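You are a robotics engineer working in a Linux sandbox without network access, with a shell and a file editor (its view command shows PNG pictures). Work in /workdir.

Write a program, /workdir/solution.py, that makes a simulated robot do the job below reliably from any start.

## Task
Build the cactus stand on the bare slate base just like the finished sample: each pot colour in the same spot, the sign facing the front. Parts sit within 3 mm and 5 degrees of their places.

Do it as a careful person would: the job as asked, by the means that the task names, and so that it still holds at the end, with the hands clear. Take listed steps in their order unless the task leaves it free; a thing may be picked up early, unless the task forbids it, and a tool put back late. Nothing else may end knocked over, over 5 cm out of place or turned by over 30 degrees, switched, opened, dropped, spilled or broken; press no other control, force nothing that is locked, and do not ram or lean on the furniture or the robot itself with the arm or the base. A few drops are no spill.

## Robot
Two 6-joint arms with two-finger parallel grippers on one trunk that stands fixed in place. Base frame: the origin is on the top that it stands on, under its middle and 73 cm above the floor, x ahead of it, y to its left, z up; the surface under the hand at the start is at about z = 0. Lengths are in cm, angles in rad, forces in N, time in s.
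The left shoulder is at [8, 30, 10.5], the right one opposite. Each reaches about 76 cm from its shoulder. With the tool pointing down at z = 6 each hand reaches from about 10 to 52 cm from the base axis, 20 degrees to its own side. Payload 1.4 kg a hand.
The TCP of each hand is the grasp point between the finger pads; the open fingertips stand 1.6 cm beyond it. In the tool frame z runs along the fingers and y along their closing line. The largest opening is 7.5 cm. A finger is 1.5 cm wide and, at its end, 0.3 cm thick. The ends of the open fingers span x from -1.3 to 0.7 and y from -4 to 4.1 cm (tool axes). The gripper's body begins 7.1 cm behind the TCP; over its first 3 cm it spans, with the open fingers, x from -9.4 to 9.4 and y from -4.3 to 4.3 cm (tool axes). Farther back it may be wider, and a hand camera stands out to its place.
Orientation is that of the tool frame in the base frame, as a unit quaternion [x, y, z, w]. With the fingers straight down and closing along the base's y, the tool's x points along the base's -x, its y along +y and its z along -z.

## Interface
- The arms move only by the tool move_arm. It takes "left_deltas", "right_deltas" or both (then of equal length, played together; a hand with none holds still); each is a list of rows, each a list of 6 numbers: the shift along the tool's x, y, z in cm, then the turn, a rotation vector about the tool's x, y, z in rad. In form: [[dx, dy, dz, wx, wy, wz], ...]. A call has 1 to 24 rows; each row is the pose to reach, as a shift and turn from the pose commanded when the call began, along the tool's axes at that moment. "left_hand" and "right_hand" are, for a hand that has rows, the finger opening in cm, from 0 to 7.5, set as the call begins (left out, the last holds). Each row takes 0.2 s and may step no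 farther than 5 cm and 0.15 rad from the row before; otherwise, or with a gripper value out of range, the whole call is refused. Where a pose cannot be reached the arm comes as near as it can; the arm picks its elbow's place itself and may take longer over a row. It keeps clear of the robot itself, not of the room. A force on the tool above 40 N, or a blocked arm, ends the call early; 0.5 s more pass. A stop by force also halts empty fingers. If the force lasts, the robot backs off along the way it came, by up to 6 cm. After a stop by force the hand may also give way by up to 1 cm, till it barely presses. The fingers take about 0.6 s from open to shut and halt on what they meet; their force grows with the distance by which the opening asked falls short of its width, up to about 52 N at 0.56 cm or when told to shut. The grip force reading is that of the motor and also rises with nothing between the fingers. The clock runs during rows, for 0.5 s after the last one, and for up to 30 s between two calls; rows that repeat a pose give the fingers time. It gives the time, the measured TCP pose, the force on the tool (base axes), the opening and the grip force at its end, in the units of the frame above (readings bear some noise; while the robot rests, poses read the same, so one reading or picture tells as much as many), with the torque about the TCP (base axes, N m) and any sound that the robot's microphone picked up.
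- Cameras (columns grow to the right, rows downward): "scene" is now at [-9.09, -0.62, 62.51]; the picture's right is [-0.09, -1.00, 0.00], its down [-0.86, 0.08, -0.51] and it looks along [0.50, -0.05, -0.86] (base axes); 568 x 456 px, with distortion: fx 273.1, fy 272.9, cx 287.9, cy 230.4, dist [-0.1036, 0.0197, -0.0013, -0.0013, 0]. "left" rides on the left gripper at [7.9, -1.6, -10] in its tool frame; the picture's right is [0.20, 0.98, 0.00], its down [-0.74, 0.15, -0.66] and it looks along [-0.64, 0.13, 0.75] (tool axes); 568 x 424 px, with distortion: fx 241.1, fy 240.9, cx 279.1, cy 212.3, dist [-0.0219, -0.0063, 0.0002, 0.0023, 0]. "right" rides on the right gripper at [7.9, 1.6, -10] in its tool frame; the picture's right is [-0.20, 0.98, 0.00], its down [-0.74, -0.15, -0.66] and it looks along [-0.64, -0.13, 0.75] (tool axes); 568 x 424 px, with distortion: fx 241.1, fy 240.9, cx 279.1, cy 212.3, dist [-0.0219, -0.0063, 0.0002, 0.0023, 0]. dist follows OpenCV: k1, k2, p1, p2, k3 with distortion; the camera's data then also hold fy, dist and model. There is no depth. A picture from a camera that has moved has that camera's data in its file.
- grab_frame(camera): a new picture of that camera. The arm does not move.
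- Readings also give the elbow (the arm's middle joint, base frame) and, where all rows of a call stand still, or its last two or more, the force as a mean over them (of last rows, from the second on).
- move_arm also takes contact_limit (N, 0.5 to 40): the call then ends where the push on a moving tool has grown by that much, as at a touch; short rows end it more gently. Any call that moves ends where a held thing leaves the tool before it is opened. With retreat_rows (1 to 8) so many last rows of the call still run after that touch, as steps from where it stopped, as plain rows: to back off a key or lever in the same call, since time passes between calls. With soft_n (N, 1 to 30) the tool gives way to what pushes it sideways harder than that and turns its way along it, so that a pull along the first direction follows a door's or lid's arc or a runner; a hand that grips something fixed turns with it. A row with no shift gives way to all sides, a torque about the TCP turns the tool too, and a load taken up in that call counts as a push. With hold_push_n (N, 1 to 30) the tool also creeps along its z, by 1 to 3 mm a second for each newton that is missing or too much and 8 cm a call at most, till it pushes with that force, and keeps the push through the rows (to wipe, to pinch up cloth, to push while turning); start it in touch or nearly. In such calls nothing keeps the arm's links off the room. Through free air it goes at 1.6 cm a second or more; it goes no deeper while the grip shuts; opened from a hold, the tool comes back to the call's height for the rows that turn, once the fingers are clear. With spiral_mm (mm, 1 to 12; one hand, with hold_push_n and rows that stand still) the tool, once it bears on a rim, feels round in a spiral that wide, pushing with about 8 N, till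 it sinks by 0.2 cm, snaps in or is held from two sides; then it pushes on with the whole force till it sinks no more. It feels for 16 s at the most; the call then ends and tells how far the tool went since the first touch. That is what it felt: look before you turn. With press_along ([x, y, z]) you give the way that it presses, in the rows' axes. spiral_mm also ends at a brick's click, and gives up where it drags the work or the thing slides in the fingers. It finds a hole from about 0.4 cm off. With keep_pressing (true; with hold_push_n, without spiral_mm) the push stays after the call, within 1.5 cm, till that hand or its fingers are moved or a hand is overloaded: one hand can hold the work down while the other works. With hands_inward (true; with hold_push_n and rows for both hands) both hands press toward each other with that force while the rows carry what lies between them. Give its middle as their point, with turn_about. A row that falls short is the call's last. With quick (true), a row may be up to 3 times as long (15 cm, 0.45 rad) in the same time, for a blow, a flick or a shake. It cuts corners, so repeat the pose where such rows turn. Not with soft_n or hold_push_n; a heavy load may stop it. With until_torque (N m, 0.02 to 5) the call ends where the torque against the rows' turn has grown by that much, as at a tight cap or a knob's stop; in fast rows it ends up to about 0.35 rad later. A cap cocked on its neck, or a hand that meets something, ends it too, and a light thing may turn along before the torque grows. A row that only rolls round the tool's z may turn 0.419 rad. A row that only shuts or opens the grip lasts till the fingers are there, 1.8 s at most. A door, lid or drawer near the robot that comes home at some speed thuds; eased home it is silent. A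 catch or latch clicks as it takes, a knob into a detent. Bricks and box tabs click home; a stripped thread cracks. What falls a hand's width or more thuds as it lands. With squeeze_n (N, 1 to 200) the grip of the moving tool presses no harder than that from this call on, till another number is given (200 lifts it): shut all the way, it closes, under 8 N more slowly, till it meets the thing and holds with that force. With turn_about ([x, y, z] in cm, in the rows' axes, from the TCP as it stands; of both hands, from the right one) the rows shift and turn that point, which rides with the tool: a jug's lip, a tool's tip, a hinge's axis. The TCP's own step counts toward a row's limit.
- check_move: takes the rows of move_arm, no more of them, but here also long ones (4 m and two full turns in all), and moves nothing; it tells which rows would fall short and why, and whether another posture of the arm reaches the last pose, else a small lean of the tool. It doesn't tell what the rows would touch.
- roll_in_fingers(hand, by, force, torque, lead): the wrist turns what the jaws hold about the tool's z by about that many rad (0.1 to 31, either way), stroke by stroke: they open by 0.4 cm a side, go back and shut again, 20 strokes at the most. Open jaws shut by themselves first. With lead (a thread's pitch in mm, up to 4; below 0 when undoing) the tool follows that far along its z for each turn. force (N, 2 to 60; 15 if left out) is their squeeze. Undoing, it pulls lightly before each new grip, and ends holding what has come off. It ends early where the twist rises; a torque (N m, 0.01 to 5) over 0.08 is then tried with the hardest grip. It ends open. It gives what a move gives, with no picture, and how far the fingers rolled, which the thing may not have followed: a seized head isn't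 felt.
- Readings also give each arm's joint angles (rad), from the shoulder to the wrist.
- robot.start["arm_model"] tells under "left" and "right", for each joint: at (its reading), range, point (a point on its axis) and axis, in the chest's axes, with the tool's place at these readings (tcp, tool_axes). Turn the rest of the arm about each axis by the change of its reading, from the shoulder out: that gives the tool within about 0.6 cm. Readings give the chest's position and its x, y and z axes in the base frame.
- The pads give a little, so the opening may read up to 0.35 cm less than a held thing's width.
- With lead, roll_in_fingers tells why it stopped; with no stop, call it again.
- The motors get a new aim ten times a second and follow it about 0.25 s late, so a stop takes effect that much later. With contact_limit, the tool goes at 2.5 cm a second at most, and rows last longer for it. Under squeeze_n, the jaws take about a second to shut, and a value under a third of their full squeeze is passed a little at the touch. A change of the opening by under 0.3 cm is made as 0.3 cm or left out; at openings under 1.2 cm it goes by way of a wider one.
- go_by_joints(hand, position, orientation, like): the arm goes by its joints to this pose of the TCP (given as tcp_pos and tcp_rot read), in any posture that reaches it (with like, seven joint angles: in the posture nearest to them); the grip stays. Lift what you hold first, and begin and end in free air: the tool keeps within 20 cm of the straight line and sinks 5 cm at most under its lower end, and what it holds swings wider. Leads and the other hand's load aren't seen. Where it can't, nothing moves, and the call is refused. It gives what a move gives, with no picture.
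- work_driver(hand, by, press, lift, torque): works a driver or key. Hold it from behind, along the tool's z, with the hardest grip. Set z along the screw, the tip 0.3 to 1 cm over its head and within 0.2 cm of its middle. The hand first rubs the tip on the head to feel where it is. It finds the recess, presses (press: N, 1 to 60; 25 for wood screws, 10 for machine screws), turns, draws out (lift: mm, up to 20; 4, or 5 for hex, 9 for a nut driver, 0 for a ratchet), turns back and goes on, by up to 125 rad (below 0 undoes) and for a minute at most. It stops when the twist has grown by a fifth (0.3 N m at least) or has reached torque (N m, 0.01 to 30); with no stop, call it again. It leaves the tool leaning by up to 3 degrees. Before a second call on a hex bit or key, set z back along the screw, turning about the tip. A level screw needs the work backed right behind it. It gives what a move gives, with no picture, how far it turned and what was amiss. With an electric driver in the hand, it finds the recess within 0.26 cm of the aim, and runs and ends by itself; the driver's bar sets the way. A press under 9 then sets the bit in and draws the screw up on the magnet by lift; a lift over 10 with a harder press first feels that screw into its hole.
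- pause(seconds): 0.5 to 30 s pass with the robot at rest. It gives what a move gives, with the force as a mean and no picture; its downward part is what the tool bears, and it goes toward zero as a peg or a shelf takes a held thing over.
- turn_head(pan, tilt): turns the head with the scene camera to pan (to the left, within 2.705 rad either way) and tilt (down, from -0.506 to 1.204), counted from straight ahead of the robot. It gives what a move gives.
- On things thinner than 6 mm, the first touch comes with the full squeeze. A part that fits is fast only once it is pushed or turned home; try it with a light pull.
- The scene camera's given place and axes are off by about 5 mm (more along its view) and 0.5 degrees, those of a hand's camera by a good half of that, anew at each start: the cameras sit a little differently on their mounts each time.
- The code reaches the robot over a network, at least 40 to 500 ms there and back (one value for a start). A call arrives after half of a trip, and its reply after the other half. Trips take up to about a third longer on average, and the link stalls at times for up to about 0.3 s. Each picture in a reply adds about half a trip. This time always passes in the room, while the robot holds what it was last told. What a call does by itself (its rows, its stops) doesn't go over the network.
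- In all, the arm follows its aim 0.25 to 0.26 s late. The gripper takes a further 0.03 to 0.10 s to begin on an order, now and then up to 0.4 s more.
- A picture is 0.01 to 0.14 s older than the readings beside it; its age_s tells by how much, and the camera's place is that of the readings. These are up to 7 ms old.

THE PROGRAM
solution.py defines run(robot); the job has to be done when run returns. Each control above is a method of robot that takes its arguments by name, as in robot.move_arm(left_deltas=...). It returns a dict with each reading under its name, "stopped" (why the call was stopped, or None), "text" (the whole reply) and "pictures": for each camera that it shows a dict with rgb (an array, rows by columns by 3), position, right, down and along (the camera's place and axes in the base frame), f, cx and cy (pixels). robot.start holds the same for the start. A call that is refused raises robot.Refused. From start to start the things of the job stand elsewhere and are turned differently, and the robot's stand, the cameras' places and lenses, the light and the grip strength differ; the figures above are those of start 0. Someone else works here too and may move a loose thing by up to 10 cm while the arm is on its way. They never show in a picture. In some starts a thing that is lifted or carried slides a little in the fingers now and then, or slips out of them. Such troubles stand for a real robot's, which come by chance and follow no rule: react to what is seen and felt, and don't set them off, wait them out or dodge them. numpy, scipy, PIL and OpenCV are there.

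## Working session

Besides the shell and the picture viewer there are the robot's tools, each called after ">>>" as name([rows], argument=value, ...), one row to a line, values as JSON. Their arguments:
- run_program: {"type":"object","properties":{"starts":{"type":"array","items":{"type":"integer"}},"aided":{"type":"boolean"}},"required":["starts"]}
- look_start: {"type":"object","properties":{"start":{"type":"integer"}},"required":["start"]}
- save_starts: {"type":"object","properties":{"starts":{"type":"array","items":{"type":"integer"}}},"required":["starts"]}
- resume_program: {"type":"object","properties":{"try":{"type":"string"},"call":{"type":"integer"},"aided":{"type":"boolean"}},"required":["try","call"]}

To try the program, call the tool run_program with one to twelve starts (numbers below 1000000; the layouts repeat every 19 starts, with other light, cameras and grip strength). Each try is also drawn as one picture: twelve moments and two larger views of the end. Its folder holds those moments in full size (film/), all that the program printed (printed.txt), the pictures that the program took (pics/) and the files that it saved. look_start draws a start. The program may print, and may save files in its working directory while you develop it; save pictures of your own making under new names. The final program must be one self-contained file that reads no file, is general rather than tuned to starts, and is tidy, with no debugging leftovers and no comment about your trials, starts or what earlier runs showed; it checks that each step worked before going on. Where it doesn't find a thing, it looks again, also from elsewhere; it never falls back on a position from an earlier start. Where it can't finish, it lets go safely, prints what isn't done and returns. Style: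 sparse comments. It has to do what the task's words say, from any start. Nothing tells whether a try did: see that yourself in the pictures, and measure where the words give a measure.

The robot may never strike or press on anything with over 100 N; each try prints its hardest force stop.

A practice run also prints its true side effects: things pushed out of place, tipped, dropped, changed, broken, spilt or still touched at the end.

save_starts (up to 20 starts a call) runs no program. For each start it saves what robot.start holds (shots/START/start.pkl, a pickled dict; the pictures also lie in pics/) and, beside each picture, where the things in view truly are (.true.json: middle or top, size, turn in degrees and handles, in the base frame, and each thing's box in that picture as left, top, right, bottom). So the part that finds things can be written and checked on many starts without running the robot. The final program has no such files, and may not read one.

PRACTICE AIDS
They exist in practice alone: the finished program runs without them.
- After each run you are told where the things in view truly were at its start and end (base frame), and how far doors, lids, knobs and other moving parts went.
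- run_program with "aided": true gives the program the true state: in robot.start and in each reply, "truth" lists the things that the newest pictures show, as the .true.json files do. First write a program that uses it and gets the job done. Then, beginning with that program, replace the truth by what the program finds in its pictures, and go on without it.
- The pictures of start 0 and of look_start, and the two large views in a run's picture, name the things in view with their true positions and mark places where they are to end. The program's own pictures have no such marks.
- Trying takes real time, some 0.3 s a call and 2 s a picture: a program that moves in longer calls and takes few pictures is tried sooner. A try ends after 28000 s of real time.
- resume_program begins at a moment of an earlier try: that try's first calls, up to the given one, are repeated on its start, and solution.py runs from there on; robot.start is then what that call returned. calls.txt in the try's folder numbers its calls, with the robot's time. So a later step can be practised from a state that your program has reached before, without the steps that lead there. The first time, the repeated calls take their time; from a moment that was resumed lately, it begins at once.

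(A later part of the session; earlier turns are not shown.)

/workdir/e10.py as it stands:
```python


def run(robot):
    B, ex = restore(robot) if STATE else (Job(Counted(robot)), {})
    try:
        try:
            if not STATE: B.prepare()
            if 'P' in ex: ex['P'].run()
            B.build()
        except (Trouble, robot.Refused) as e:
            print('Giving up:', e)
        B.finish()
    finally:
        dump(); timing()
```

```bash
cd /workdir && python mk.py x_dev.py e10.py && wc -l solution.py src/*.py && cat src/k_job.py
```

```text
  2210 solution.py
    97 src/a_geom.py
   235 src/b_shapes.py
   317 src/c_vision.py
   117 src/c_visionz.py
   248 src/d_arm.py
   122 src/e_room.py
    56 src/f_calib.py
    21 src/g_note.py
   124 src/h_bench.py
   218 src/i_survey.py
   136 src/j_place.py
   468 src/k_job.py
  4369 total


# ---------------------------------------------------------------- taking and placing

class Kind:
    """How a kind of part is held and put in place."""

    def __init__(self, shape, across, width, opening, tip, leans, rims, entry, reach, take, put, squeeze):
        self.shape, self.across, self.width, self.opening, self.tip = shape, across, width, opening, np.array(tip)
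        self.leans, self.rims, self.entry, self.reach = leans, rims, np.array(entry, float), np.array(reach)
        self.take, self.put, self.squeeze, self.lift = take, put, squeeze, rims[0] + 0.6
        self.room, self.firm = (0.7, 4) if shape is POT else (1.2, 9)
        self.hover = np.array({BOARD: (-1.3, 0, 1.2), POT: (-0.8, 0, 1.5)}.get(shape, (0, 0, 1.5))) + rims[0] * EZ
        self.edge_on = width < 1

    def grasps(self):
        """Poses of the tool in the part's frame, each with a cost and an opening, the best first."""
        spots = {BOARD: [(cost + tight, y * EY, self.opening - 0.5 * tight) for tight in (0, 1.8)
                         for cost, y in ((0, 0), (1.1, 1.8), (1.1, -1.8), (7, 4.5), (7, -4.5))],
                 SIGN: [(0.6 * abs(y), y * EY, self.opening) for y in (0, 2, -2, 4, -4)],
                 POT: [(0, 0, self.opening), (2, (0.3, 0, 0.15), 3.0), (2, (-0.3, 0, 0.1), 3.0)]}
        found = []
        for rank, lean in enumerate(np.array(self.leans) * DEG):
            for yaw in (0,) if self.across == 1 else (np.pi / 2, -np.pi / 2):
                axes = tool_axes(yaw, lean)
                for cost, aside, opening in spots.get(self.shape, [(0, 0, self.opening)]):
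                    tip = self.tip + aside + 0.55 * abs(np.sin(lean)) * EZ
                    found.append((cost + 0.3 * min(rank, 7), pose(tip - 1.6 * axes[:, 2], axes), opening))
        return sorted(found, key=lambda f: f[0])

    def fills(self, opening):
        return -0.25 < opening - self.width < 0.2

    def held(self, load, loose, depth):
        """How well a load's pose is known: tightly along the closing line, to depth along the line of sight."""
        axis, pinch = np.arange(3) == self.across, self.tip + 0.6 * EZ
        shift, turn = (0.02, 0.2) if self.edge_on else (0.05, 1.0)
        cov = np.linalg.inv(spread(np.where(axis, shift, 0.12 * loose), np.where(axis, 1.5 * loose, turn)))
        sight = unit((pinch - inv(load.T)[:3, 3]) * ~axis)
        cov[:3, :3] += (depth ** 2 - (0.12 * loose) ** 2) * np.outer(sight, sight)
        lever = np.eye(6)
        lever[:3, 3:] = np.cross(np.eye(3), pinch)
        return np.linalg.inv(lever @ cov @ lever.T)

    def pinched(self, within):
        """The part's pose in the tool's frame once the fingers have centred and squared it."""
        closing = within[:3, self.across] * np.sign(within[1, self.across])
        tip = apply(within, self.tip)
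        return pose(tip * [1, 0, 1], rot(np.cross(closing, EY))) @ pose(-tip) @ within


KINDS = {
    PANEL: Kind(PANEL, 1, 0.4, 2.4, (0.6, 0, 3.4), (20, 27, 13, 34, 41), [TONGUE], (0, 0, -TONGUE), (0, 3),
                (0.25, 0.1, 0.25, 1.2, 1.5, 1.2), (0.045, 0.04, 0.15, 1.2, 0.7, 0.4), 200),
    BOARD: Kind(BOARD, 0, 3.0, 4.6, (0, 0, 0.14), (14, 20, 7, 26, 0, 33, -8, 40, 47), [TAB], (0, 0, 0), (5, 0),
                (0.2, 0.3, 0.06, 1.5, 1.0, 2.0), (0.05, 0.04, 0.15, 0.7, 1.2, 0.35), 200),
    SIGN: Kind(SIGN, 0, 0.4, 2.0, (0, 0, 1.1), (20, 26, 14, 32, 38, 46), [FORK + NOTCH, FORK], (0, 0, 0), (5, 0),
               (0.1, 0.25, 0.15, 1.2, 1.2, 1.2), (0.05, 0.04, 0.15, 0.7, 1.2, 0.35), 200),
    POT: Kind(POT, 1, 2.0, 3.8, (0, 0, 0.95), (24, 19, 29, 14, 35, 8, 42, 0, 47, -8, -16, -27), [POCKET], (0, 0, 0), (0, 0),
              (0.1, 0.12, 0.12, 1.5, 1.5, 6), (0.06, 0.06, 0.12, 1.5, 1.5, 6), 20),
}


Plan = collections.namedtuple("Plan", "cost arm grasp opening start turn")


def backed(T, span, back=1.0):
    """The tool's pose drawn up and back by span."""
    return shifted(T, span * unit(EZ - back * (T[:3, 2] - T[2, 2] * EZ) / (1 - T[2, 2])))


class Job(Survey):
    def __init__(self, robot):
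        super().__init__(robot)
        self.failed, self.attempt, self.workplace = [], None, None

    def seat(self, place):
        """Where the part for this place belongs, by the parts that bear it."""
        what, *at = place
        if what == "panel":
            return nudge(self.base.T, [SLOT_X, at[0] * SLOT_Y, BASE_TOP, 0, 0, 0])
        if what == "pot":
            board = self.built["board", at[0]].T
            side = at[1] * np.sign(board[:3, 1] @ self.base.T[:3, 1])
            return pose(apply(board, (0, side * POCKET_Y, BOARD_TOP - POCKET)), self.base.T[:3, :3])
        x, z, up = (STEP_X[at[0]], STEP_Z[at[0]], TAB) if what == "board" else \
            (POST_X, POST_Z - FORK - NOTCH, FORK + NOTCH)
        left, right = (apply(self.built["panel", side].T, (x, 0, z + up)) for side in (1, -1))
        upright = self.base.T[:3, 2]
        ahead = unit(np.cross(left - right, upright))
        return pose((left + right) / 2 - up * upright, frame(ahead, np.cross(upright, ahead), upright))

    def stance(self, arm, goal, part, opening):
        """Cost of taking or leaving a part with the tool at goal; infinite if it can't be done."""
        kind, q, worst = KINDS[part.shape], None, 9
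        cost = 0.02 * max(0, np.linalg.norm(goal[:2, 3] - arm.points[0, :2]) - 35)
        for T in (T for a, T in self.failed if a is arm):
            cost += 3 * np.exp(-np.sum((gap(goal, T) * [1, 1, 1, 6, 6, 6]) ** 2) / 8)
        for rise in (0, kind.lift):
            q, off = arm.solve(shifted(goal, rise * EZ), q)
            own = own_room(arm, q, opening)
            if off > 0.05 or own < 0.05:
                return np.inf
            spare = np.minimum(q - arm.limits[:, 0], arm.limits[:, 1] - q)
            cost += 1.5 * (np.maximum(0, 1 - spare / 0.15) ** 2).sum() + 2 * max(0, 1 - q[2] / 0.8)
            cost += max(0, 1 - own / 2.5) ** 2 + 4 * max(0, 1 - own) ** 2
            worst = min(worst, distance(arm_points(arm, q, opening, None), self.obstacles(part)))
        return np.inf if worst < 0.15 else cost + 4 * max(0, 1 - worst / kind.room) ** 2

    def stand_off(self, arm, goal, span, opening):
        """Joint angles that put the hand about span away from a pose, with room round it."""
        found = []
        for rank, (part, back) in enumerate(itertools.product((1, 0.7, 0.45), (1, 0, -0.6))):
            q, off = arm.solve(backed(goal, part * span, back))
            if off < 0.25 * span:
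                room = clearance(arm, q, self.obstacles(), opening)
                found.append((min(room, 0.1 * span) - 0.02 * rank, q))
        room, q = max(found, key=lambda f: f[0], default=(-1, None))
        if room < -0.1:
            raise Blocked(f"no room for the {arm.name} hand")
        return q

    def plan(self, part, start, seat, limit=np.inf):
        """The best way to bring a part from one pose to another; None if each costs more than limit."""
        def cheapest(T, turns, price, budget):
            found = (np.inf, 0)
            for turn in sorted(turns, key=abs):
                if price * abs(turn) < min(budget, found[0]):
                    cost = self.stance(arm, T @ flat_pose(0, 0, turn) @ grasp, part, opening)
                    found = min(found, (cost + price * abs(turn), turn))
            return found

        best, pot = None, part.shape is POT
        for (cost, grasp, opening), arm in itertools.product(KINDS[part.shape].grasps(), self.arms):
            if pot:
                away = start[:3, 3] - arm.points[0]
                start = flat_pose(*start[:2, 3], np.arctan2(away[1], away[0]), start[2, 3])
            turns = np.arange(-120, 121, 10) * DEG if pot else [0, np.pi] if part.shape is BOARD else [0]
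            ends = [0] if not pot else turns[::2] if seat[2, 3] < 1 else np.arange(-30, 31, 15) * DEG
            put, turn = cheapest(seat, ends, 1.0, limit - cost)
            if cost + put >= limit:
                continue
            take, spin = cheapest(start, turns, 0.5 * pot, limit - cost - put)
            if cost + put + take < limit:
                limit = cost + put + take
                best = Plan(limit, arm, grasp, opening, start @ flat_pose(0, 0, spin), turn)
        return best

    def watch_part(self, arm, part, doubt, need=None):
        """Finds a loose part near where it should be; doubt is 1 for a first look."""
        view = arm.picture()
        before, others = part.T.copy(), [arm.fingers()] + [b for b in self.things.values() if b is not part]
        turn = 0.01 if part.shape is POT else 0.3 + 3 * doubt
        tilt = 0.1 if part.shape is POT else 0.5
        lean = 0.5 + 1.5 * doubt if part.shape is PANEL else tilt
        info = spread([0.1 + 0.6 * doubt, 0.1 + 0.6 * doubt, 0.1 + 0.15 * doubt], [lean, tilt, turn])
        need = need or (0.4 if KINDS[part.shape].edge_on else 0.5)
        score = search(view, [part], others, info, False, need + 0.25, 6 if doubt > 0.5 else 1, 40 if doubt > 0.5 else 14)
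        note("part " + part.name, arm, view, [part], score=score, d=gap(before, part.T) * [1, 1, 1, 57, 57, 57], n=part.shown)  #DEBUG
        if score < need:
            part.T = before
        return score >= need

    def study(self, part, *mates):
        """Looks at a part from where its pose shows best; its mates stand fixed to it."""
        tried, before = [], part.T
        for _ in range(3):
            arm = self.look_over([part], (20, 26), tried)
            part.studied = bool(arm) and self.watch_part(arm, part, 1.0, 0.6)
            if part.studied:
                shift = flat_pose(*part.T[:2, 3], yaw_of(part.T)) @ inv(flat_pose(*before[:2, 3], yaw_of(before)))
                for b in mates:
                    b.T, b.studied = shift @ b.T, True
                return

    def take(self, part, plan):
        kind, arm, grasp, part.T = KINDS[part.shape], plan.arm, plan.grasp, plan.start
        self.attempt = (arm, part.T @ grasp)
        for span, doubt in ((7.0, 0.45 if part.studied and kind.edge_on else 1.0), (2.5, 0.15)):
            self.travel(arm, self.stand_off(arm, part.T @ grasp, span, plan.opening), 0.3 * span - 0.25, plan.opening)
            if not self.watch_part(arm, part, doubt):
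                part.tint, part.studied, part.missed = None, False, part.missed + 1
                self.empty.append((part.shape, part.T))
                raise Trouble(f"the {part.name} isn't where it was")
        tip = pose(apply(part.T, kind.tip), part.T[:3, :3])
        for span in (1.4, 0.3) if plan.opening < kind.opening else (0.3,):
            arm.glide(backed(part.T @ grasp, span + 0.1), 0.8)
            arm.settle(backed(part.T @ grasp, span), tip, np.array(kind.take) * [1, 1, 3, 1, 1, 1], 4)
            self.watch_part(arm, part, 0.05)
        if arm.settle(part.T @ grasp, tip, kind.take) > 3.5:
            raise Trouble(f"the fingers don't get round the {part.name}")
        within = inv(arm.tool) @ part.T
        arm.grip(0, squeeze_n=kind.squeeze)
        note("grip", arm, w=arm.width, e=gap(inv(grasp), within) * [1, 1, 1, 57, 57, 57], f=arm.force)  #DEBUG
        if not kind.fills(arm.width):
            arm.grip(plan.opening)
            arm.glide(backed(arm.tool, 2.5))
            raise Trouble(f"the {part.name} wasn't gripped")
        del self.things[part.name]
        arm.load = Body(part.shape, inv(arm.mount) @ kind.pinched(within), rides=True, name=part.name)
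        arm.load.tint, arm.taken = part.tint, (part.T, arm.load.T)
        arm.glide(shifted(arm.tool, kind.lift * EZ), 0.5)
        self.watch_load(arm, arm.picture())

    def watch_load(self, arm, view):
        """Finds the part in the fingers, as far as the hand's own camera can tell."""
        load, kind = arm.load, KINDS[arm.load.shape]
        if not kind.fills(arm.width):
            raise Trouble(f"the {load.name} has slipped out")
        before = inv(arm.mount) @ kind.pinched(arm.mount @ load.T)
        others, best = [arm.fingers()] + list(self.things.values()), (0.4, before)
        for loose, tries, bar in ((0.1, 0, 0),) if kind.edge_on else ((1, 0, 0), (5, 5, 0.12)):
            if best[0] < 0.72:
                load.T = before.copy()
                info = kind.held(load, loose, 0.02 if load.shape is POT else 0.12 * loose)
                score = search(view, [load], others, info, False, 0.72, tries, 40)
                best = max(best, (score - bar, load.T), key=lambda b: b[0])
        load.T = best[1]
        note("load", arm, view, [load], score=best[0], loose=loose, d=gap(before, load.T) * [1, 1, 1, 57, 57, 57], n=load.shown, w=arm.width)  #DEBUG

    def frame_parts(self):
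        return [self.base] + [b for b in self.built.values() if b.shape is not POT]

    def find_stand(self, view, hiders, doubt):
        """Moves the view to where it must be to show the stand so."""
        told, parts = view.T.copy(), self.frame_parts()
        others = hiders + [b for b in self.things.values() if b not in parts]
        info = spread(0.12 + 0.4 * doubt, 0.3 + 0.7 * doubt)
        score = search(view, parts, others, info, True, 0.75, 5, 32 if doubt > 0.5 else 14)
        if score > 0.55:
            for b in parts[1:]:
                b.info = spread(0.02, [0.6 if b.shape is PANEL else 0.1, 0.1, 0.15]) if b.shape is not BOARD else \
                    spread([0.03, 0.05, 0.02], 0.2)
            fit(view, parts, others, info, (4, 3, 2), told)
            for b in parts:
                b.info = None
        self.score = score  #DEBUG
        return score > 0.55

    def watch_stand(self, arm, doubt, view=None):
        """Finds the stand, and the part in the hand, in one picture."""
        view = view or arm.picture()
        if arm.load:
            self.watch_load(arm, view)
        told, before = arm.tool @ arm.mount, self.base.T
        view.T = told.copy()
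        found = self.find_stand(view, [arm.fingers()] + [arm.load] * bool(arm.load), doubt)
        if found:
            shift = told @ inv(view.T)
            for b in [self.base, *self.built.values()]:
                b.T = shift @ b.T
        view.T = told
        note("stand", arm, view, self.frame_parts(), score=self.score, d=gap(before, self.base.T) * [1, 1, 1, 57, 57, 57], sd=np.sqrt(np.diag(view.cov))[:3],  #DEBUG
             lean=[gap(self.base.T, b.T)[3] / DEG for b in self.frame_parts() if b.shape is PANEL])  #DEBUG
        return found

    def held(self, arm, doubt=0.0):
        """The part in the hand as a thing in the room; doubt is 1 until it has been seen from the side."""
        load, kind = arm.load, KINDS[arm.load.shape]
        info = kind.held(load, 1 + 0.7 * doubt, 0.15 + 0.45 * doubt) if kind.edge_on else \
            kind.held(load, 0.4, 0.12 + 0.25 * doubt)
        return Body(load.shape, arm.tool @ arm.mount @ load.T, info, name=load.name)

    def watch_aside(self, arm, doubt):
        """The other hand's camera tells how far the part is from this hand's camera."""
        helper, part = self.other(arm), self.held(arm, doubt)
        view, hiders = helper.picture(), [helper.fingers(), arm.as_body()]
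        if not self.find_stand(view, hiders + [part], 1.0):
            note("aside fails", helper, view, [part] + self.frame_parts(), s2=self.score)  #DEBUG
            return False
        before = part.T.copy()  #DEBUG
        score = search(view, [part], hiders + list(self.things.values()), part.info, False, 0.85, 8 if doubt else 3)
        note("aside", helper, view, [part] + self.frame_parts(), score=score, s2=self.score, d=gap(before, part.T) * [1, 1, 1, 57, 57, 57], sd=np.sqrt(np.diag(part.cov))[:3], n=part.shown)  #DEBUG
        if score > 0.55:
            arm.load.T = inv(arm.tool @ arm.mount) @ part.T
        return score > 0.55

    def lower(self, arm, T):
        """Sets the part in the hand down at a pose on the table, or back into its slot."""
        def goal(rise):
            return shifted(T @ inv(arm.mount @ arm.load.T), rise * EZ)

        kind = KINDS[arm.load.shape]
        self.travel(arm, arm.solve(goal(kind.lift + 1))[0], 1.0)
        self.watch_load(arm, arm.picture())
        if arm.line(goal(0)) is None:
            arm.load.T = arm.taken[1]
        rise, tolerance = (kind.lift, kind.put) if kind.edge_on else (0.35, (0.4, 0.4, 0.2, 1.5, 1.5, 5))
        arm.glide(goal(rise + 0.15), 0.6)
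        arm.settle(goal(rise), T, tolerance, 3)
        arm.send([q + arm.bearing(T[:3, 3], 1.5) for q in arm.line(goal(0), pace=0.2) or [arm.q]])
        self.let_go(arm, T)

    def let_go(self, arm, T, place=None):
        part = self.things[arm.load.name] = Body(arm.load.shape, T, name=arm.load.name)
        part.tint = arm.load.tint
        if place:
            self.built[place] = part
        arm.send([arm.motor])
        arm.grip(KINDS[part.shape].width + 1.2)
        arm.load = None
        arm.glide(backed(arm.tool, 1.0), 0.5)
        self.travel(arm, self.stand_off(arm, arm.tool, 3.0, arm.width), 0.3)

    def put_back(self, arm):
        origin, within = arm.taken
        if KINDS[arm.load.shape].edge_on:
            arm.load.T = within
        self.lower(arm, origin)

    def relay(self, part, place):
        """Moves a part to a spot from which it can be brought to its place."""
        points = load_points(part.shape)
        spots = [flat_pose(x, y, yaw) for x in np.arange(18, 40, 3.0) for y in np.arange(-36, 18, 3.0)
                 for yaw in ((0,) if part.shape is POT else (0, 0.7, -0.7))]
        spots = [T for T in spots if self.workplace.find_simplex(apply(T, points)[:, :2]).min() >= 0 and
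                 distance(np.c_[apply(T, points), np.zeros(len(points))], self.obstacles(part)) > 2.5]
        spots.sort(key=lambda T: apart(T, part.T) + apart(T, self.base.T) - T[0, 3])
        spots = (T for T in spots[:40:2] if self.plan(part, T, self.seat(place), 3))
        plans = [(self.plan(part, part.T, T), T) for T in itertools.islice(spots, 3)]
        plans = sorted((p for p in plans if p[0]), key=lambda p: p[0].cost)
        if not plans or KINDS[part.shape].edge_on:
            raise Trouble(f"no way to take the {part.name}")
        plan, T = plans[0]
        note(f"relay {part.name}", plan.arm, cost=plan.cost, opening=plan.opening, z=plan.grasp[:3, 2], to=T[:2, 3])  #DEBUG
        self.take(part, plan)
        self.lower(plan.arm, T @ flat_pose(0, 0, plan.turn))

    def candidates(self, place):
        """The parts that would do for a place, in the order to try them."""
        def effort(board):
            plan = self.plan(board, board.T, self.seat(("board", 2)))
            return plan.cost if plan else 99

        if place[0] == "pot":
            return [self.pot_for(place)]
        if place[0] == "board":
            boards = self.loose(BOARD)
            return sorted(boards, key=effort, reverse=True) if len(boards) > 1 else boards
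        return sorted(self.loose(PANEL if place[0] == "panel" else SIGN), key=lambda b: -b.T[1, 3])

    def fetch(self, place):
        """Takes a part for the place; gives the arm, and the turn that the part is to have there."""
        for attempt in range(7):
            parts = self.candidates(place)
            if not parts:
                raise Trouble(f"no {place[0]} can be found")
            try:
                for part in parts:
                    plan = self.plan(part, part.T, self.seat(place), 7 if part.shape in (POT, BOARD) else np.inf)
                    if plan:
                        note(f"plan {place} {part.name}", plan.arm, cost=plan.cost, lean=np.arccos(-plan.grasp[2, 2]) / DEG, turn=plan.turn / DEG)  #DEBUG
                        self.take(part, plan)
                        return plan.arm, plan.turn
                if attempt and parts[0].studied or attempt > 1:
                    self.relay(parts[0], place)
                else:
                    self.study(parts[0])
            except Blocked:
                note("BLOCKED")  #DEBUG
                if any(arm.load for arm in self.arms):
                    raise
                self.failed.append(self.attempt)
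        raise Trouble(f"no way to bring a {place[0]}")

    def seen_seated(self, arm, places):
        """Those of the places whose parts this hand's camera shows sitting in them."""
        view, good = arm.picture(), []
        for place in places if self.watch_stand(arm, 0.6, view) else ():
            part = self.built[place]
            seen = Body(part.shape, part.T.copy(), name=part.name)
            others = [arm.fingers()] + [b for b in self.things.values() if b is not part]
            turns = {POT: (2, 2, 0.01), SIGN: (2, 0.2, 1)}.get(part.shape, (2, 2, 1))
            score = search(view, [seen], others, spread(0.15, turns), False, 0.75, 2, 14)
            off = gap(part.T, seen.T)
            if score > 0.55 and np.linalg.norm(off[:3]) < 0.3 and np.linalg.norm(off[3:]) < 4 * DEG:
                good.append(place)
            note("placed " + part.name, arm, view, [seen], ok=place in good, score=score, d=off * [1, 1, 1, 57, 57, 57], n=seen.shown)  #DEBUG
        return good

    def confirm(self, places, arm=None):
        """Looks, from several sides if need be, whether parts sit in their places; any that doesn't is loose again."""
        tried = []
        for _ in range(4):
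            arm = arm or self.look_over([self.built[place] for place in places], (20, 25, 30), tried)
            if not arm:
                break
            good = self.seen_seated(arm, places)
            places, arm = [place for place in places if place not in good], None
            if not places:
                return
        names = [self.built.pop(place).name for place in places]
        raise Trouble(f"not seen in its place: {', '.join(names)}")

    def recover(self):
        """Frees the hands after a step that failed, and looks over the table again."""
        for arm in self.arms:
            if arm.load and not KINDS[arm.load.shape].fills(arm.width):
                arm.load = None
            if arm.load and not KINDS[arm.load.shape].edge_on:
                self.put_back(arm)
        self.survey("base", "boards", "pots")

    def fill(self, place):
        arm = turn = None
        for attempt in range(8):
            try:
                if attempt:
                    self.recover()
                if place in self.built:
                    return self.confirm([place])
                if not (arm and arm.load):
                    arm, turn = self.fetch(place)
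                return Placing(self, arm, place, turn).run()
            except (Trouble, self.robot.Refused) as trouble:
                note(f"TROUBLE {trouble}")  #DEBUG
                snapshot(self, "trouble")  #DEBUG
                print(f"{describe(place)}: {trouble}")
                self.failed += [self.attempt] * bool(self.attempt)
                self.attempt = None
        raise Trouble(f"the {describe(place)} couldn't be put in its place")

    def calibrate_arms(self):
        for arm in self.arms:
            self.find("base")
            if arm not in self.calibrated:
                if not (self.calibrate(arm) and self.base_stayed()):
                    del self.things["base"]
                    raise Trouble(f"the {arm.name} hand's camera doesn't find the base where it was")
                self.calibrated.append(arm)

    def prepare(self):
        for step in (self.clear_view, lambda: self.find("base", "rack", "sample"), self.calibrate_arms,
                     lambda: self.find("holder", "boards"), self.read_sample, self.inspect_pots,
                     lambda: self.study(*self.racked)):
            for left in (3, 2, 1, 0):
                try:
                    step()
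                    break
                except (Trouble, self.robot.Refused) as trouble:
                    if not left:
                        raise
                    note(f"TROUBLE {trouble}")  #DEBUG
                    print(f"Trying again: {trouble}")
        corners = np.vstack([apply(b.T, b.shape.corners)[:, :2] for b in self.things.values()])
        self.workplace = Delaunay(corners)

    def build(self):
        for _ in range(3):
            for place in PLACES:
                if place not in self.built:
                    snapshot(self, "_".join(map(str, place)))  #DEBUG
                    self.fill(place)
            snapshot(self, "end")  #DEBUG
            try:
                return self.confirm(POT_PLACES + [("sign",)])
            except Trouble as trouble:
                print(trouble)

    def finish(self):
        """Puts back what is still held, parks the arms and tells what isn't done."""
        for arm in sorted(self.arms, key=lambda arm: not arm.load) * 3:
            with contextlib.suppress(Trouble, self.robot.Refused):
                if arm.load and KINDS[arm.load.shape].fills(arm.width):
                    self.put_back(arm)
                self.park(arm)
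        missing = [describe(place) for place in PLACES if place not in self.built]
        print(f"Not done: {', '.join(missing)}." if missing else "The stand is built.")
```

```bash
cd /workdir && cat src/j_place.py && cat src/d_arm.py
```

```text
# ---------------------------------------------------------------- putting a part in its place

class Placing:
    def __init__(self, job, arm, place, turn):
        self.job, self.arm, self.place, self.turn = job, arm, place, turn
        self.kind = KINDS[arm.load.shape]
        self.helped, self.doubt, self.tried = False, 1.0, []

    def seat(self, rise=0.0):
        return self.job.seat(self.place) @ flat_pose(0, 0, self.turn, rise)

    def goal(self, rise):
        """The tool's pose with the part so far above its seat."""
        return self.seat(rise) @ inv(self.arm.mount @ self.arm.load.T)

    def hover(self):
        """The tool's pose with the part above its seat and well before the next step."""
        return shifted(self.goal(0), self.job.base.T[:3, :3] @ self.kind.hover)

    def entry(self, rise=0.0):
        return self.seat(rise) @ pose(self.kind.entry)

    def error(self):
        """Where the part's leading end is, from its seat."""
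        return gap(self.entry(), self.job.held(self.arm).T @ pose(self.kind.entry))

    def look(self, doubt=0.1):
        job, arm = self.job, self.arm
        if not job.watch_stand(arm, doubt) and not job.watch_stand(arm, 1.0):
            raise Trouble("the stand isn't where it was")
        if self.helped:
            self.doubt = 0.0 if job.watch_aside(arm, self.doubt) else 1.0

    def call_helper(self):
        """Has the other hand look on from the side, from another place each time."""
        job, arm = self.job, self.arm
        if arm.load.shape is not BOARD:
            self.helped = job.turn_to(job.other(arm), [job.held(arm, 1), job.base], (19, 24, 30, 36), self.tried) or self.helped
            self.doubt = 0.0 if self.helped and job.watch_aside(arm, 1.0) else 1.0

    def above(self, rim, rise):
        """The pose from which the shoulder alone brings the part down onto a rim."""
        q = self.arm.solve(self.goal(rim), self.arm.q)[0]
        q[1] += rise / self.arm.levers(self.entry(rim)[:3, 3])[1]
        return self.arm.tool_at(q)

    def tell(self, tag):  #DEBUG
        note(tag, self.arm, e=self.error() * [1, 1, 1, 57, 57, 57], f=self.arm.force)  #DEBUG

    def check_room(self):
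        """A part that has shifted in the fingers may need the hand where there is no room for it."""
        arm = self.arm
        q, off = arm.solve(self.goal(0), arm.q)
        if off > 0.25 or distance(arm_points(arm, q, arm.width, None), self.job.obstacles()) < -0.15:
            raise Trouble(f"the {arm.load.name} has shifted in the fingers")

    def align(self, rim):
        arm, tolerance = self.arm, np.array(self.kind.put)
        self.check_room()
        arm.glide(self.above(rim, 0.35), 0.7)
        for _ in range(3):
            self.look()
            self.check_room()
            if self.error()[2] > rim + 1.1:
                arm.glide(shifted(arm.tool, 0.6 * EZ), 0.4)
                arm.glide(self.hover(), 0.7)
                return False
            if arm.settle(self.above(rim, 0.25), self.entry(rim), 1.3 * tolerance, 0) < 1:
                return True
            left = arm.settle(self.above(rim, 0.25), self.entry(rim), tolerance)
        return left < 4

    def tap(self, rim):
        """Lets the part down onto a rim, ever more firmly; true if it goes past."""
        arm, point = self.arm, self.entry(rim)[:3, 3]
        q = arm.motor.copy()
        q[1] -= (self.error()[2] - rim) / arm.levers(point)[1]
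        for forces in [f for f in ((0, 1.5), (3, 4), (5.5, 7)) if f[1] <= self.kind.firm]:
            arm.send([q + arm.bearing(point, force) for force in forces])
            self.tell("tap")  #DEBUG
            if self.error()[2] < rim - 0.22 - 0.025 * forces[1]:
                return True
        return False

    def press(self):
        """Pushes the part home; true if it is seen to sit there."""
        arm, kind, point = self.arm, self.kind, self.entry()[:3, 3]
        for force, slack in ((0.45 * kind.firm, 0.2), (kind.firm, min(0.4, 0.45 * kind.rims[-1]))):
            path = arm.line(self.goal(0), pace=0.3)
            if path is None:
                return False
            arm.send([q + arm.bearing(point, f) for q, f in zip(path, np.linspace(1, force, len(path)))])
            self.look()
            self.tell("press")  #DEBUG
            e = self.error()
            if e[2] + np.abs(e[3:5]) @ kind.reach < slack:
                return True
        return False

    def rise_to(self, height):
        if self.error()[2] < height - 0.25:
            self.arm.glide(shifted(self.arm.tool, (height - self.error()[2]) * EZ), 0.4)

    def insert(self):
        rims = self.kind.rims
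        for attempt in range(12):
            self.rise_to(rims[0] + 0.35)
            if attempt % 4 == 0:
                self.call_helper()
            if not attempt:  #DEBUG
                snapshot(self.job, "hover", P=self)  #DEBUG
            aligned = self.align(rims[0])
            self.tell("aligned")  #DEBUG
            past = aligned and self.tap(rims[0])
            if past and len(rims) > 1:
                rims = rims[1:]
            elif past and self.press():
                return
            else:
                rims = [rim for rim in self.kind.rims if self.error()[2] > rim - 0.45] or self.kind.rims[-1:]
        raise Trouble(f"the {self.arm.load.name} doesn't go in")

    def run(self):
        job, arm = self.job, self.arm
        job.attempt = (arm, self.goal(0))
        job.travel(arm, arm.solve(self.hover())[0])
        self.look(1.0)
        try:
            self.insert()
        except Trouble:
            self.rise_to(self.kind.lift)
            raise
        job.let_go(arm, self.seat(), self.place)
        job.confirm([self.place], arm)


# ---------------------------------------------------------------- an arm

JOINTS = [0, 1, 3, 4, 5, 6]
FRICTION = np.array([0.007, 0.017, 0.015, 0.011, 0.012, 0.011])
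SCATTER = np.array([0.0025, 0.003, 0.004, 0.003, 0.0025, 0.0025])
STIFFNESS = np.array([8000, 8000, 8000, 1000, 1000, 1000])
PLAY = np.array([0.18, 0.05, 0.02, 0.02, 0.1, 0.065]) * DEG
# What the motors don't read: joint offsets, sag under gravity, the tool's seat and the foot's seat.
USUAL = np.r_[np.zeros(6), np.array([0, 0.2, -0.15, 1.6, 2.8, -1]) * DEG, 0.24, 0, -0.1, np.zeros(9)]
UNUSUAL = np.r_[np.array([1, 1, 1, 3, 3, 3, 0.01, 0.5, 0.5, 1.5, 1.5, 1]) * DEG, [0.08] * 3, [0.4 * DEG] * 3,
                0.6, 0.6, 0.08, 0.002, 0.002, 0.015]


class Trouble(Exception):
    pass


class Blocked(Trouble):
    """The hand can't be brought there that way."""


class Arm:
    def __init__(self, robot, name):
        self.robot, self.name, self.side = robot, name, 1 if name == "right" else -1
        start = robot.start
        model = start["arm_model"][name]
        chest = pose(start["chest position"], frame(*start["chest axes"]))
        self.zero, self.limits = np.array(model["at"])[JOINTS], np.array(model["range"])[JOINTS]
        self.points = apply(chest, np.array(model["point"])[JOINTS])
        self.axes = unit(np.array(model["axis"])[JOINTS]) @ chest[:3, :3].T
        self.home = chest @ pose(model["tcp"], frame(*model["tool_axes"]))
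        self.errors, self.friction, self.play = USUAL.copy(), FRICTION.copy(), np.zeros(6)
        self.read(start)
        self.mount = inv(self.told) @ View(start["pictures"][name]).told
        self.aim, self.aim_known = self.motor.copy(), False
        self.lens = View(start["pictures"][name])
        self.lens.rgb = None
        self.opening, self.load, self.taken = self.width, None, None

    def read(self, reply):
        get = {key[len(self.name) + 1:]: value for key, value in reply.items() if key.startswith(self.name)}
        self.told = pose(get["tcp_pos"], Rotation.from_quat(get["tcp_rot"]).as_matrix())
        self.width, self.force = get["gripper_width"], np.array(get["contact_force"], float)
        q = np.array(get["joint angles"])[JOINTS]
        T, J = self.jacobian(q)
        w = np.array([0.05, 0.05, 0.05, 1, 1, 1])
        J, e = J * w[:, None], self.miss(T, self.told) * w
        self.motor = q + np.linalg.solve(J.T @ J + np.eye(6), J.T @ e)
        self.torque = np.array(get["wrist_torque"])  #DEBUG

    @property
    def q(self):
        """The joints' angles, which trail the motors' by their play."""
        return self.motor - PLAY * self.play

    # kinematics

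    def chain(self, q):
        R, p = np.eye(3), np.zeros(3)
        axes, points = np.empty((6, 3)), np.empty((6, 3))
        for i in range(6):
            axes[i], points[i] = R @ self.axes[i], R @ self.points[i] + p
            R = R @ rot(self.axes[i] * (q[i] - self.zero[i]))
            p = points[i] - R @ self.points[i]
        return pose(p, R) @ self.home, axes, points

    def jacobian(self, q):
        T, axes, points = self.chain(q)
        return T, np.vstack([np.cross(axes, T[:3, 3] - points).T, axes.T])

    @staticmethod
    def miss(T, goal):
        return np.r_[goal[:3, 3] - T[:3, 3], rotvec(goal[:3, :3] @ T[:3, :3].T)]

    def tool_at(self, q, errors=None):
        """Where the tool truly is at these joint angles."""
        errors = self.errors if errors is None else errors
        T, axes, points = self.chain(q)
        lever = np.zeros(6)
        for mass, at, last in ((0.5, points[2], 2), (0.5, points[3], 3), (1.0, T[:3, 3] - 10 * T[:3, 2], 6)):
            d = at - points[:last]
            lever[:last] += mass * (d[:, 0] * axes[:last, 1] - d[:, 1] * axes[:last, 0]) / 30
        T = self.chain(q + errors[:6] + errors[6:12] * lever)[0]
        return pose(errors[18:21], rot(errors[21:])) @ nudge(T, errors[12:18])

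    @property
    def tool(self):
        return self.tool_at(self.q)

    def solve(self, goal, q=None, margin=0.035):
        """Joint angles that put the tool at goal, and by how much (cm) they miss it."""
        if q is None:
            away = goal[:3, 3] - 14 * goal[:3, 2] - self.points[0]
            turn = np.arctan2(away[1], away[0])
            roll = wrap(turn - np.arctan2(-goal[0, 1], goal[1, 1]))
            q = np.array([self.side * turn, 0.1, 1.7, 1.1, 1.57, self.side * roll])
        low, high = self.limits[:, 0] + margin, self.limits[:, 1] - margin
        q, w = np.clip(q, low, high), np.array([1, 1, 1, 8, 8, 8])
        for _ in range(25):
            J, e = self.jacobian(q)[1] * w[:, None], self.miss(self.tool_at(q), goal) * w
            step = np.linalg.solve(J.T @ J + 0.2 * np.eye(6), J.T @ e)
            J = J * ~((q <= low) & (step < 0) | (q >= high) & (step > 0))
            step = np.linalg.solve(J.T @ J + 0.2 * np.eye(6), J.T @ e)
            q = np.clip(q + step * min(1, 0.4 / (np.abs(step).max() + 1e-9)), low, high)
            if np.abs(step).max() < 3e-4:
                break
        return q, np.linalg.norm(e)

    # motion

    def jump(self, q):
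        T = self.chain(q)[0]
        self.read(self.robot.go_by_joints(hand=self.name, position=T[:3, 3].tolist(),
                                          orientation=Rotation.from_matrix(T[:3, :3]).as_quat().tolist(),
                                          like=np.insert(q, 2, 0.0).tolist()))
        self.aim, self.aim_known = q.copy(), True

    def send(self, aims, opening=None, check=False, **options):
        """Gives the motors these aims, a row each."""
        if not self.aim_known:
            with contextlib.suppress(self.robot.Refused):
                self.jump(self.motor)
        rows = [self.aim]
        for q in aims:
            step = gap(self.chain(rows[-1])[0], self.chain(q)[0])
            parts = 1 + int(max(np.linalg.norm(step[:3]) / 4.3, np.linalg.norm(step[3:]) / 0.125))
            rows += list(np.linspace(rows[-1], q, parts + 1)[1:])
        if opening is not None:
            self.opening = options[self.name + "_hand"] = float(opening)
        for k in range(1, len(rows), 24):
            part, origin, motor = rows[k:k + 24], self.chain(self.aim)[0], self.motor
            deltas = {self.name + "_deltas": [gap(origin, self.chain(q)[0]).tolist() for q in part]}
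            if check and "would fall short" in self.robot.check_move(**deltas)["text"]:
                note("SHORT", self, text=self.robot.last["text"][:200], first=part[0], last=part[-1])  #DEBUG
                raise Blocked(f"the {self.name} arm would fall short")
            reply = self.robot.move_arm(**deltas, **options)
            self.read(reply)
            for q in part[:-1] + [None]:
                moved = self.motor if q is None else np.clip(motor, q - self.friction, q + self.friction)
                self.play, motor = np.clip(self.play + (moved - motor) / PLAY, -1, 1), moved
            self.aim = part[-1].copy()
            if reply["stopped"] or "out of reach" in reply["text"] or np.abs(self.aim - self.motor).max() > 0.25:
                note("STOP", self, text=str(reply["stopped"]) + str([l for l in reply["text"].split("\n") if "reach" in l]), lag=self.aim - self.motor)  #DEBUG
                self.aim, self.aim_known = self.motor.copy(), False
                raise Trouble(f"the {self.name} arm stopped: {reply['stopped'] or 'it fell short'}")

    def follow(self, path, opening=None):
        """Takes the joints along a path, leading each by its play and friction."""
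        at, motor, aims = self.q, self.motor, []
        for q in path:
            way = np.sign(q - at) * (np.abs(q - at) > 0.0015)
            at, motor = np.where(way, q, at), np.where(way, q + way * PLAY, motor)
            aims.append(np.clip(motor + way * self.friction, self.limits[:, 0] + 0.008, self.limits[:, 1] - 0.008))
        self.send(aims, opening, check=True)

    def line(self, goal, start=None, q=None, pace=1.5):
        """Joint path that takes the tool straight to goal and eases in; None if it is out of reach."""
        start, q = self.tool if start is None else start, self.q if q is None else q
        d = gap(start, goal)
        n = 2 + int(max(np.linalg.norm(d[:3]), np.linalg.norm(d[3:]) * 20) / pace)
        path = []
        for s in 1 - (1 - np.arange(1, n + 1) / n) ** 1.5:
            q, off = self.solve(nudge(start, s * d), q)
            if off > 0.25:
                return None
            path.append(q)
        return path

    def glide(self, goal, pace=1.5, opening=None):
        path = self.line(goal, pace=pace)
        if path is None:
            raise Blocked(f"the {self.name} hand can't reach there")
        self.follow(path, opening)

    def error(self, goal, where):
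        """The shift and turn that would bring the tool to goal, at the pose where and along its axes."""
        return gap(where, goal @ inv(self.tool) @ where)

    def correct(self, error, where, tolerance):
        """One small step, by those joints that do more good than their jerks do harm."""
        _, axes, points = self.chain(self.q)
        R = where[:3, :3]
        J = np.hstack([np.cross(axes, where[:3, 3] - points) @ R, axes @ R]).T / tolerance[:, None]
        e, noise = error / tolerance, (J ** 2).sum(0) * SCATTER ** 2
        best = (np.inf, None)
        for used in itertools.product((False, True), repeat=6):
            used, step = np.array(used), np.zeros(6)
            if used.any():
                A = J[:, used]
                step[used] = np.linalg.solve(A.T @ A + 2500 * np.eye(used.sum()), A.T @ e)
                free = np.clip(self.q + step, self.limits[:, 0] + 0.02, self.limits[:, 1] - 0.02) - self.q
                step = np.where(used, free, 0)
                best = min(best, (((e - J @ step) ** 2).sum() + noise[used].sum(), step), key=lambda b: b[0])
        self.step(best[1])

    def step(self, step):
        way, before, idle = np.sign(step), self.motor, 0.6 * (self.aim - self.motor)
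        step = step + PLAY * (way - self.play) * np.abs(way)
        self.send([before + np.where(way, step + way * self.friction, np.clip(idle, -self.friction / 2, self.friction / 2))])
        lag = (self.aim - self.motor) * way
        learn = np.where((self.motor - before) * way > 0.0015, 0.15, 0.5) * np.abs(way)
        self.friction = np.clip(self.friction + learn * (lag - self.friction), 0.6 * FRICTION, 1.6 * FRICTION)
        STEPS.append((self.name, step, self.motor - before, self.aim - before, idle))  #DEBUG

    def settle(self, goal, where, tolerance, steps=8):
        """Brings the tool to goal within tolerance (cm and degrees, at the pose where)."""
        tolerance = np.array(tolerance, float) * [1, 1, 1, DEG, DEG, DEG]
        for k in range(steps + 1):
            error = self.error(goal, where)
            size = np.abs(error / tolerance).max()
            if size < 1 + 0.08 * k or k == steps:
                note("settle", self, k=k, e=error * [1, 1, 1, 57, 57, 57])  #DEBUG
                return size
            self.correct(error, where, tolerance)

    def levers(self, point):
        """How far a point that rides with the tool rises for a radian of each joint."""
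        _, axes, points = self.chain(self.q)
        return np.cross(axes, point - points)[:, 2]

    def bearing(self, point, force):
        """What the motors' aims must add to press that point straight down with a force."""
        levers = self.levers(point)
        return -levers * force / STIFFNESS - np.sign(levers[1]) * self.friction * np.eye(6)[1]

    def grip(self, opening, **options):
        self.send([self.motor] * (3 if opening else 8), opening, **options)

    def picture(self):
        view = View(self.robot.grab_frame(camera=self.name)["pictures"][self.name])
        view.T = self.tool @ self.mount
        return view

    def fingers(self):
        return Body(gripper_shape(self.side, round(self.width, 2)), inv(self.mount), rides=True)

    def as_body(self):
        """The hand and forearm where they are now, as something to keep clear of and to see past."""
        T = self.tool
        S = copy.copy(gripper_shape(self.side, round(self.width, 2)))
        balls = arm_points(self, self.q, self.width, None)
        balls = balls[(balls[:, 3] > 1) | (np.arange(len(balls)) % 7 == 0)]
        P = apply(inv(T), balls[:, :3])
        S.blocks = np.c_[P, P, np.maximum(balls[:, 3], 1.0) + 2.5]
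        S.radius = np.linalg.norm(P - S.centre, axis=1).max() + 6.5
        return Body(S, T)
```

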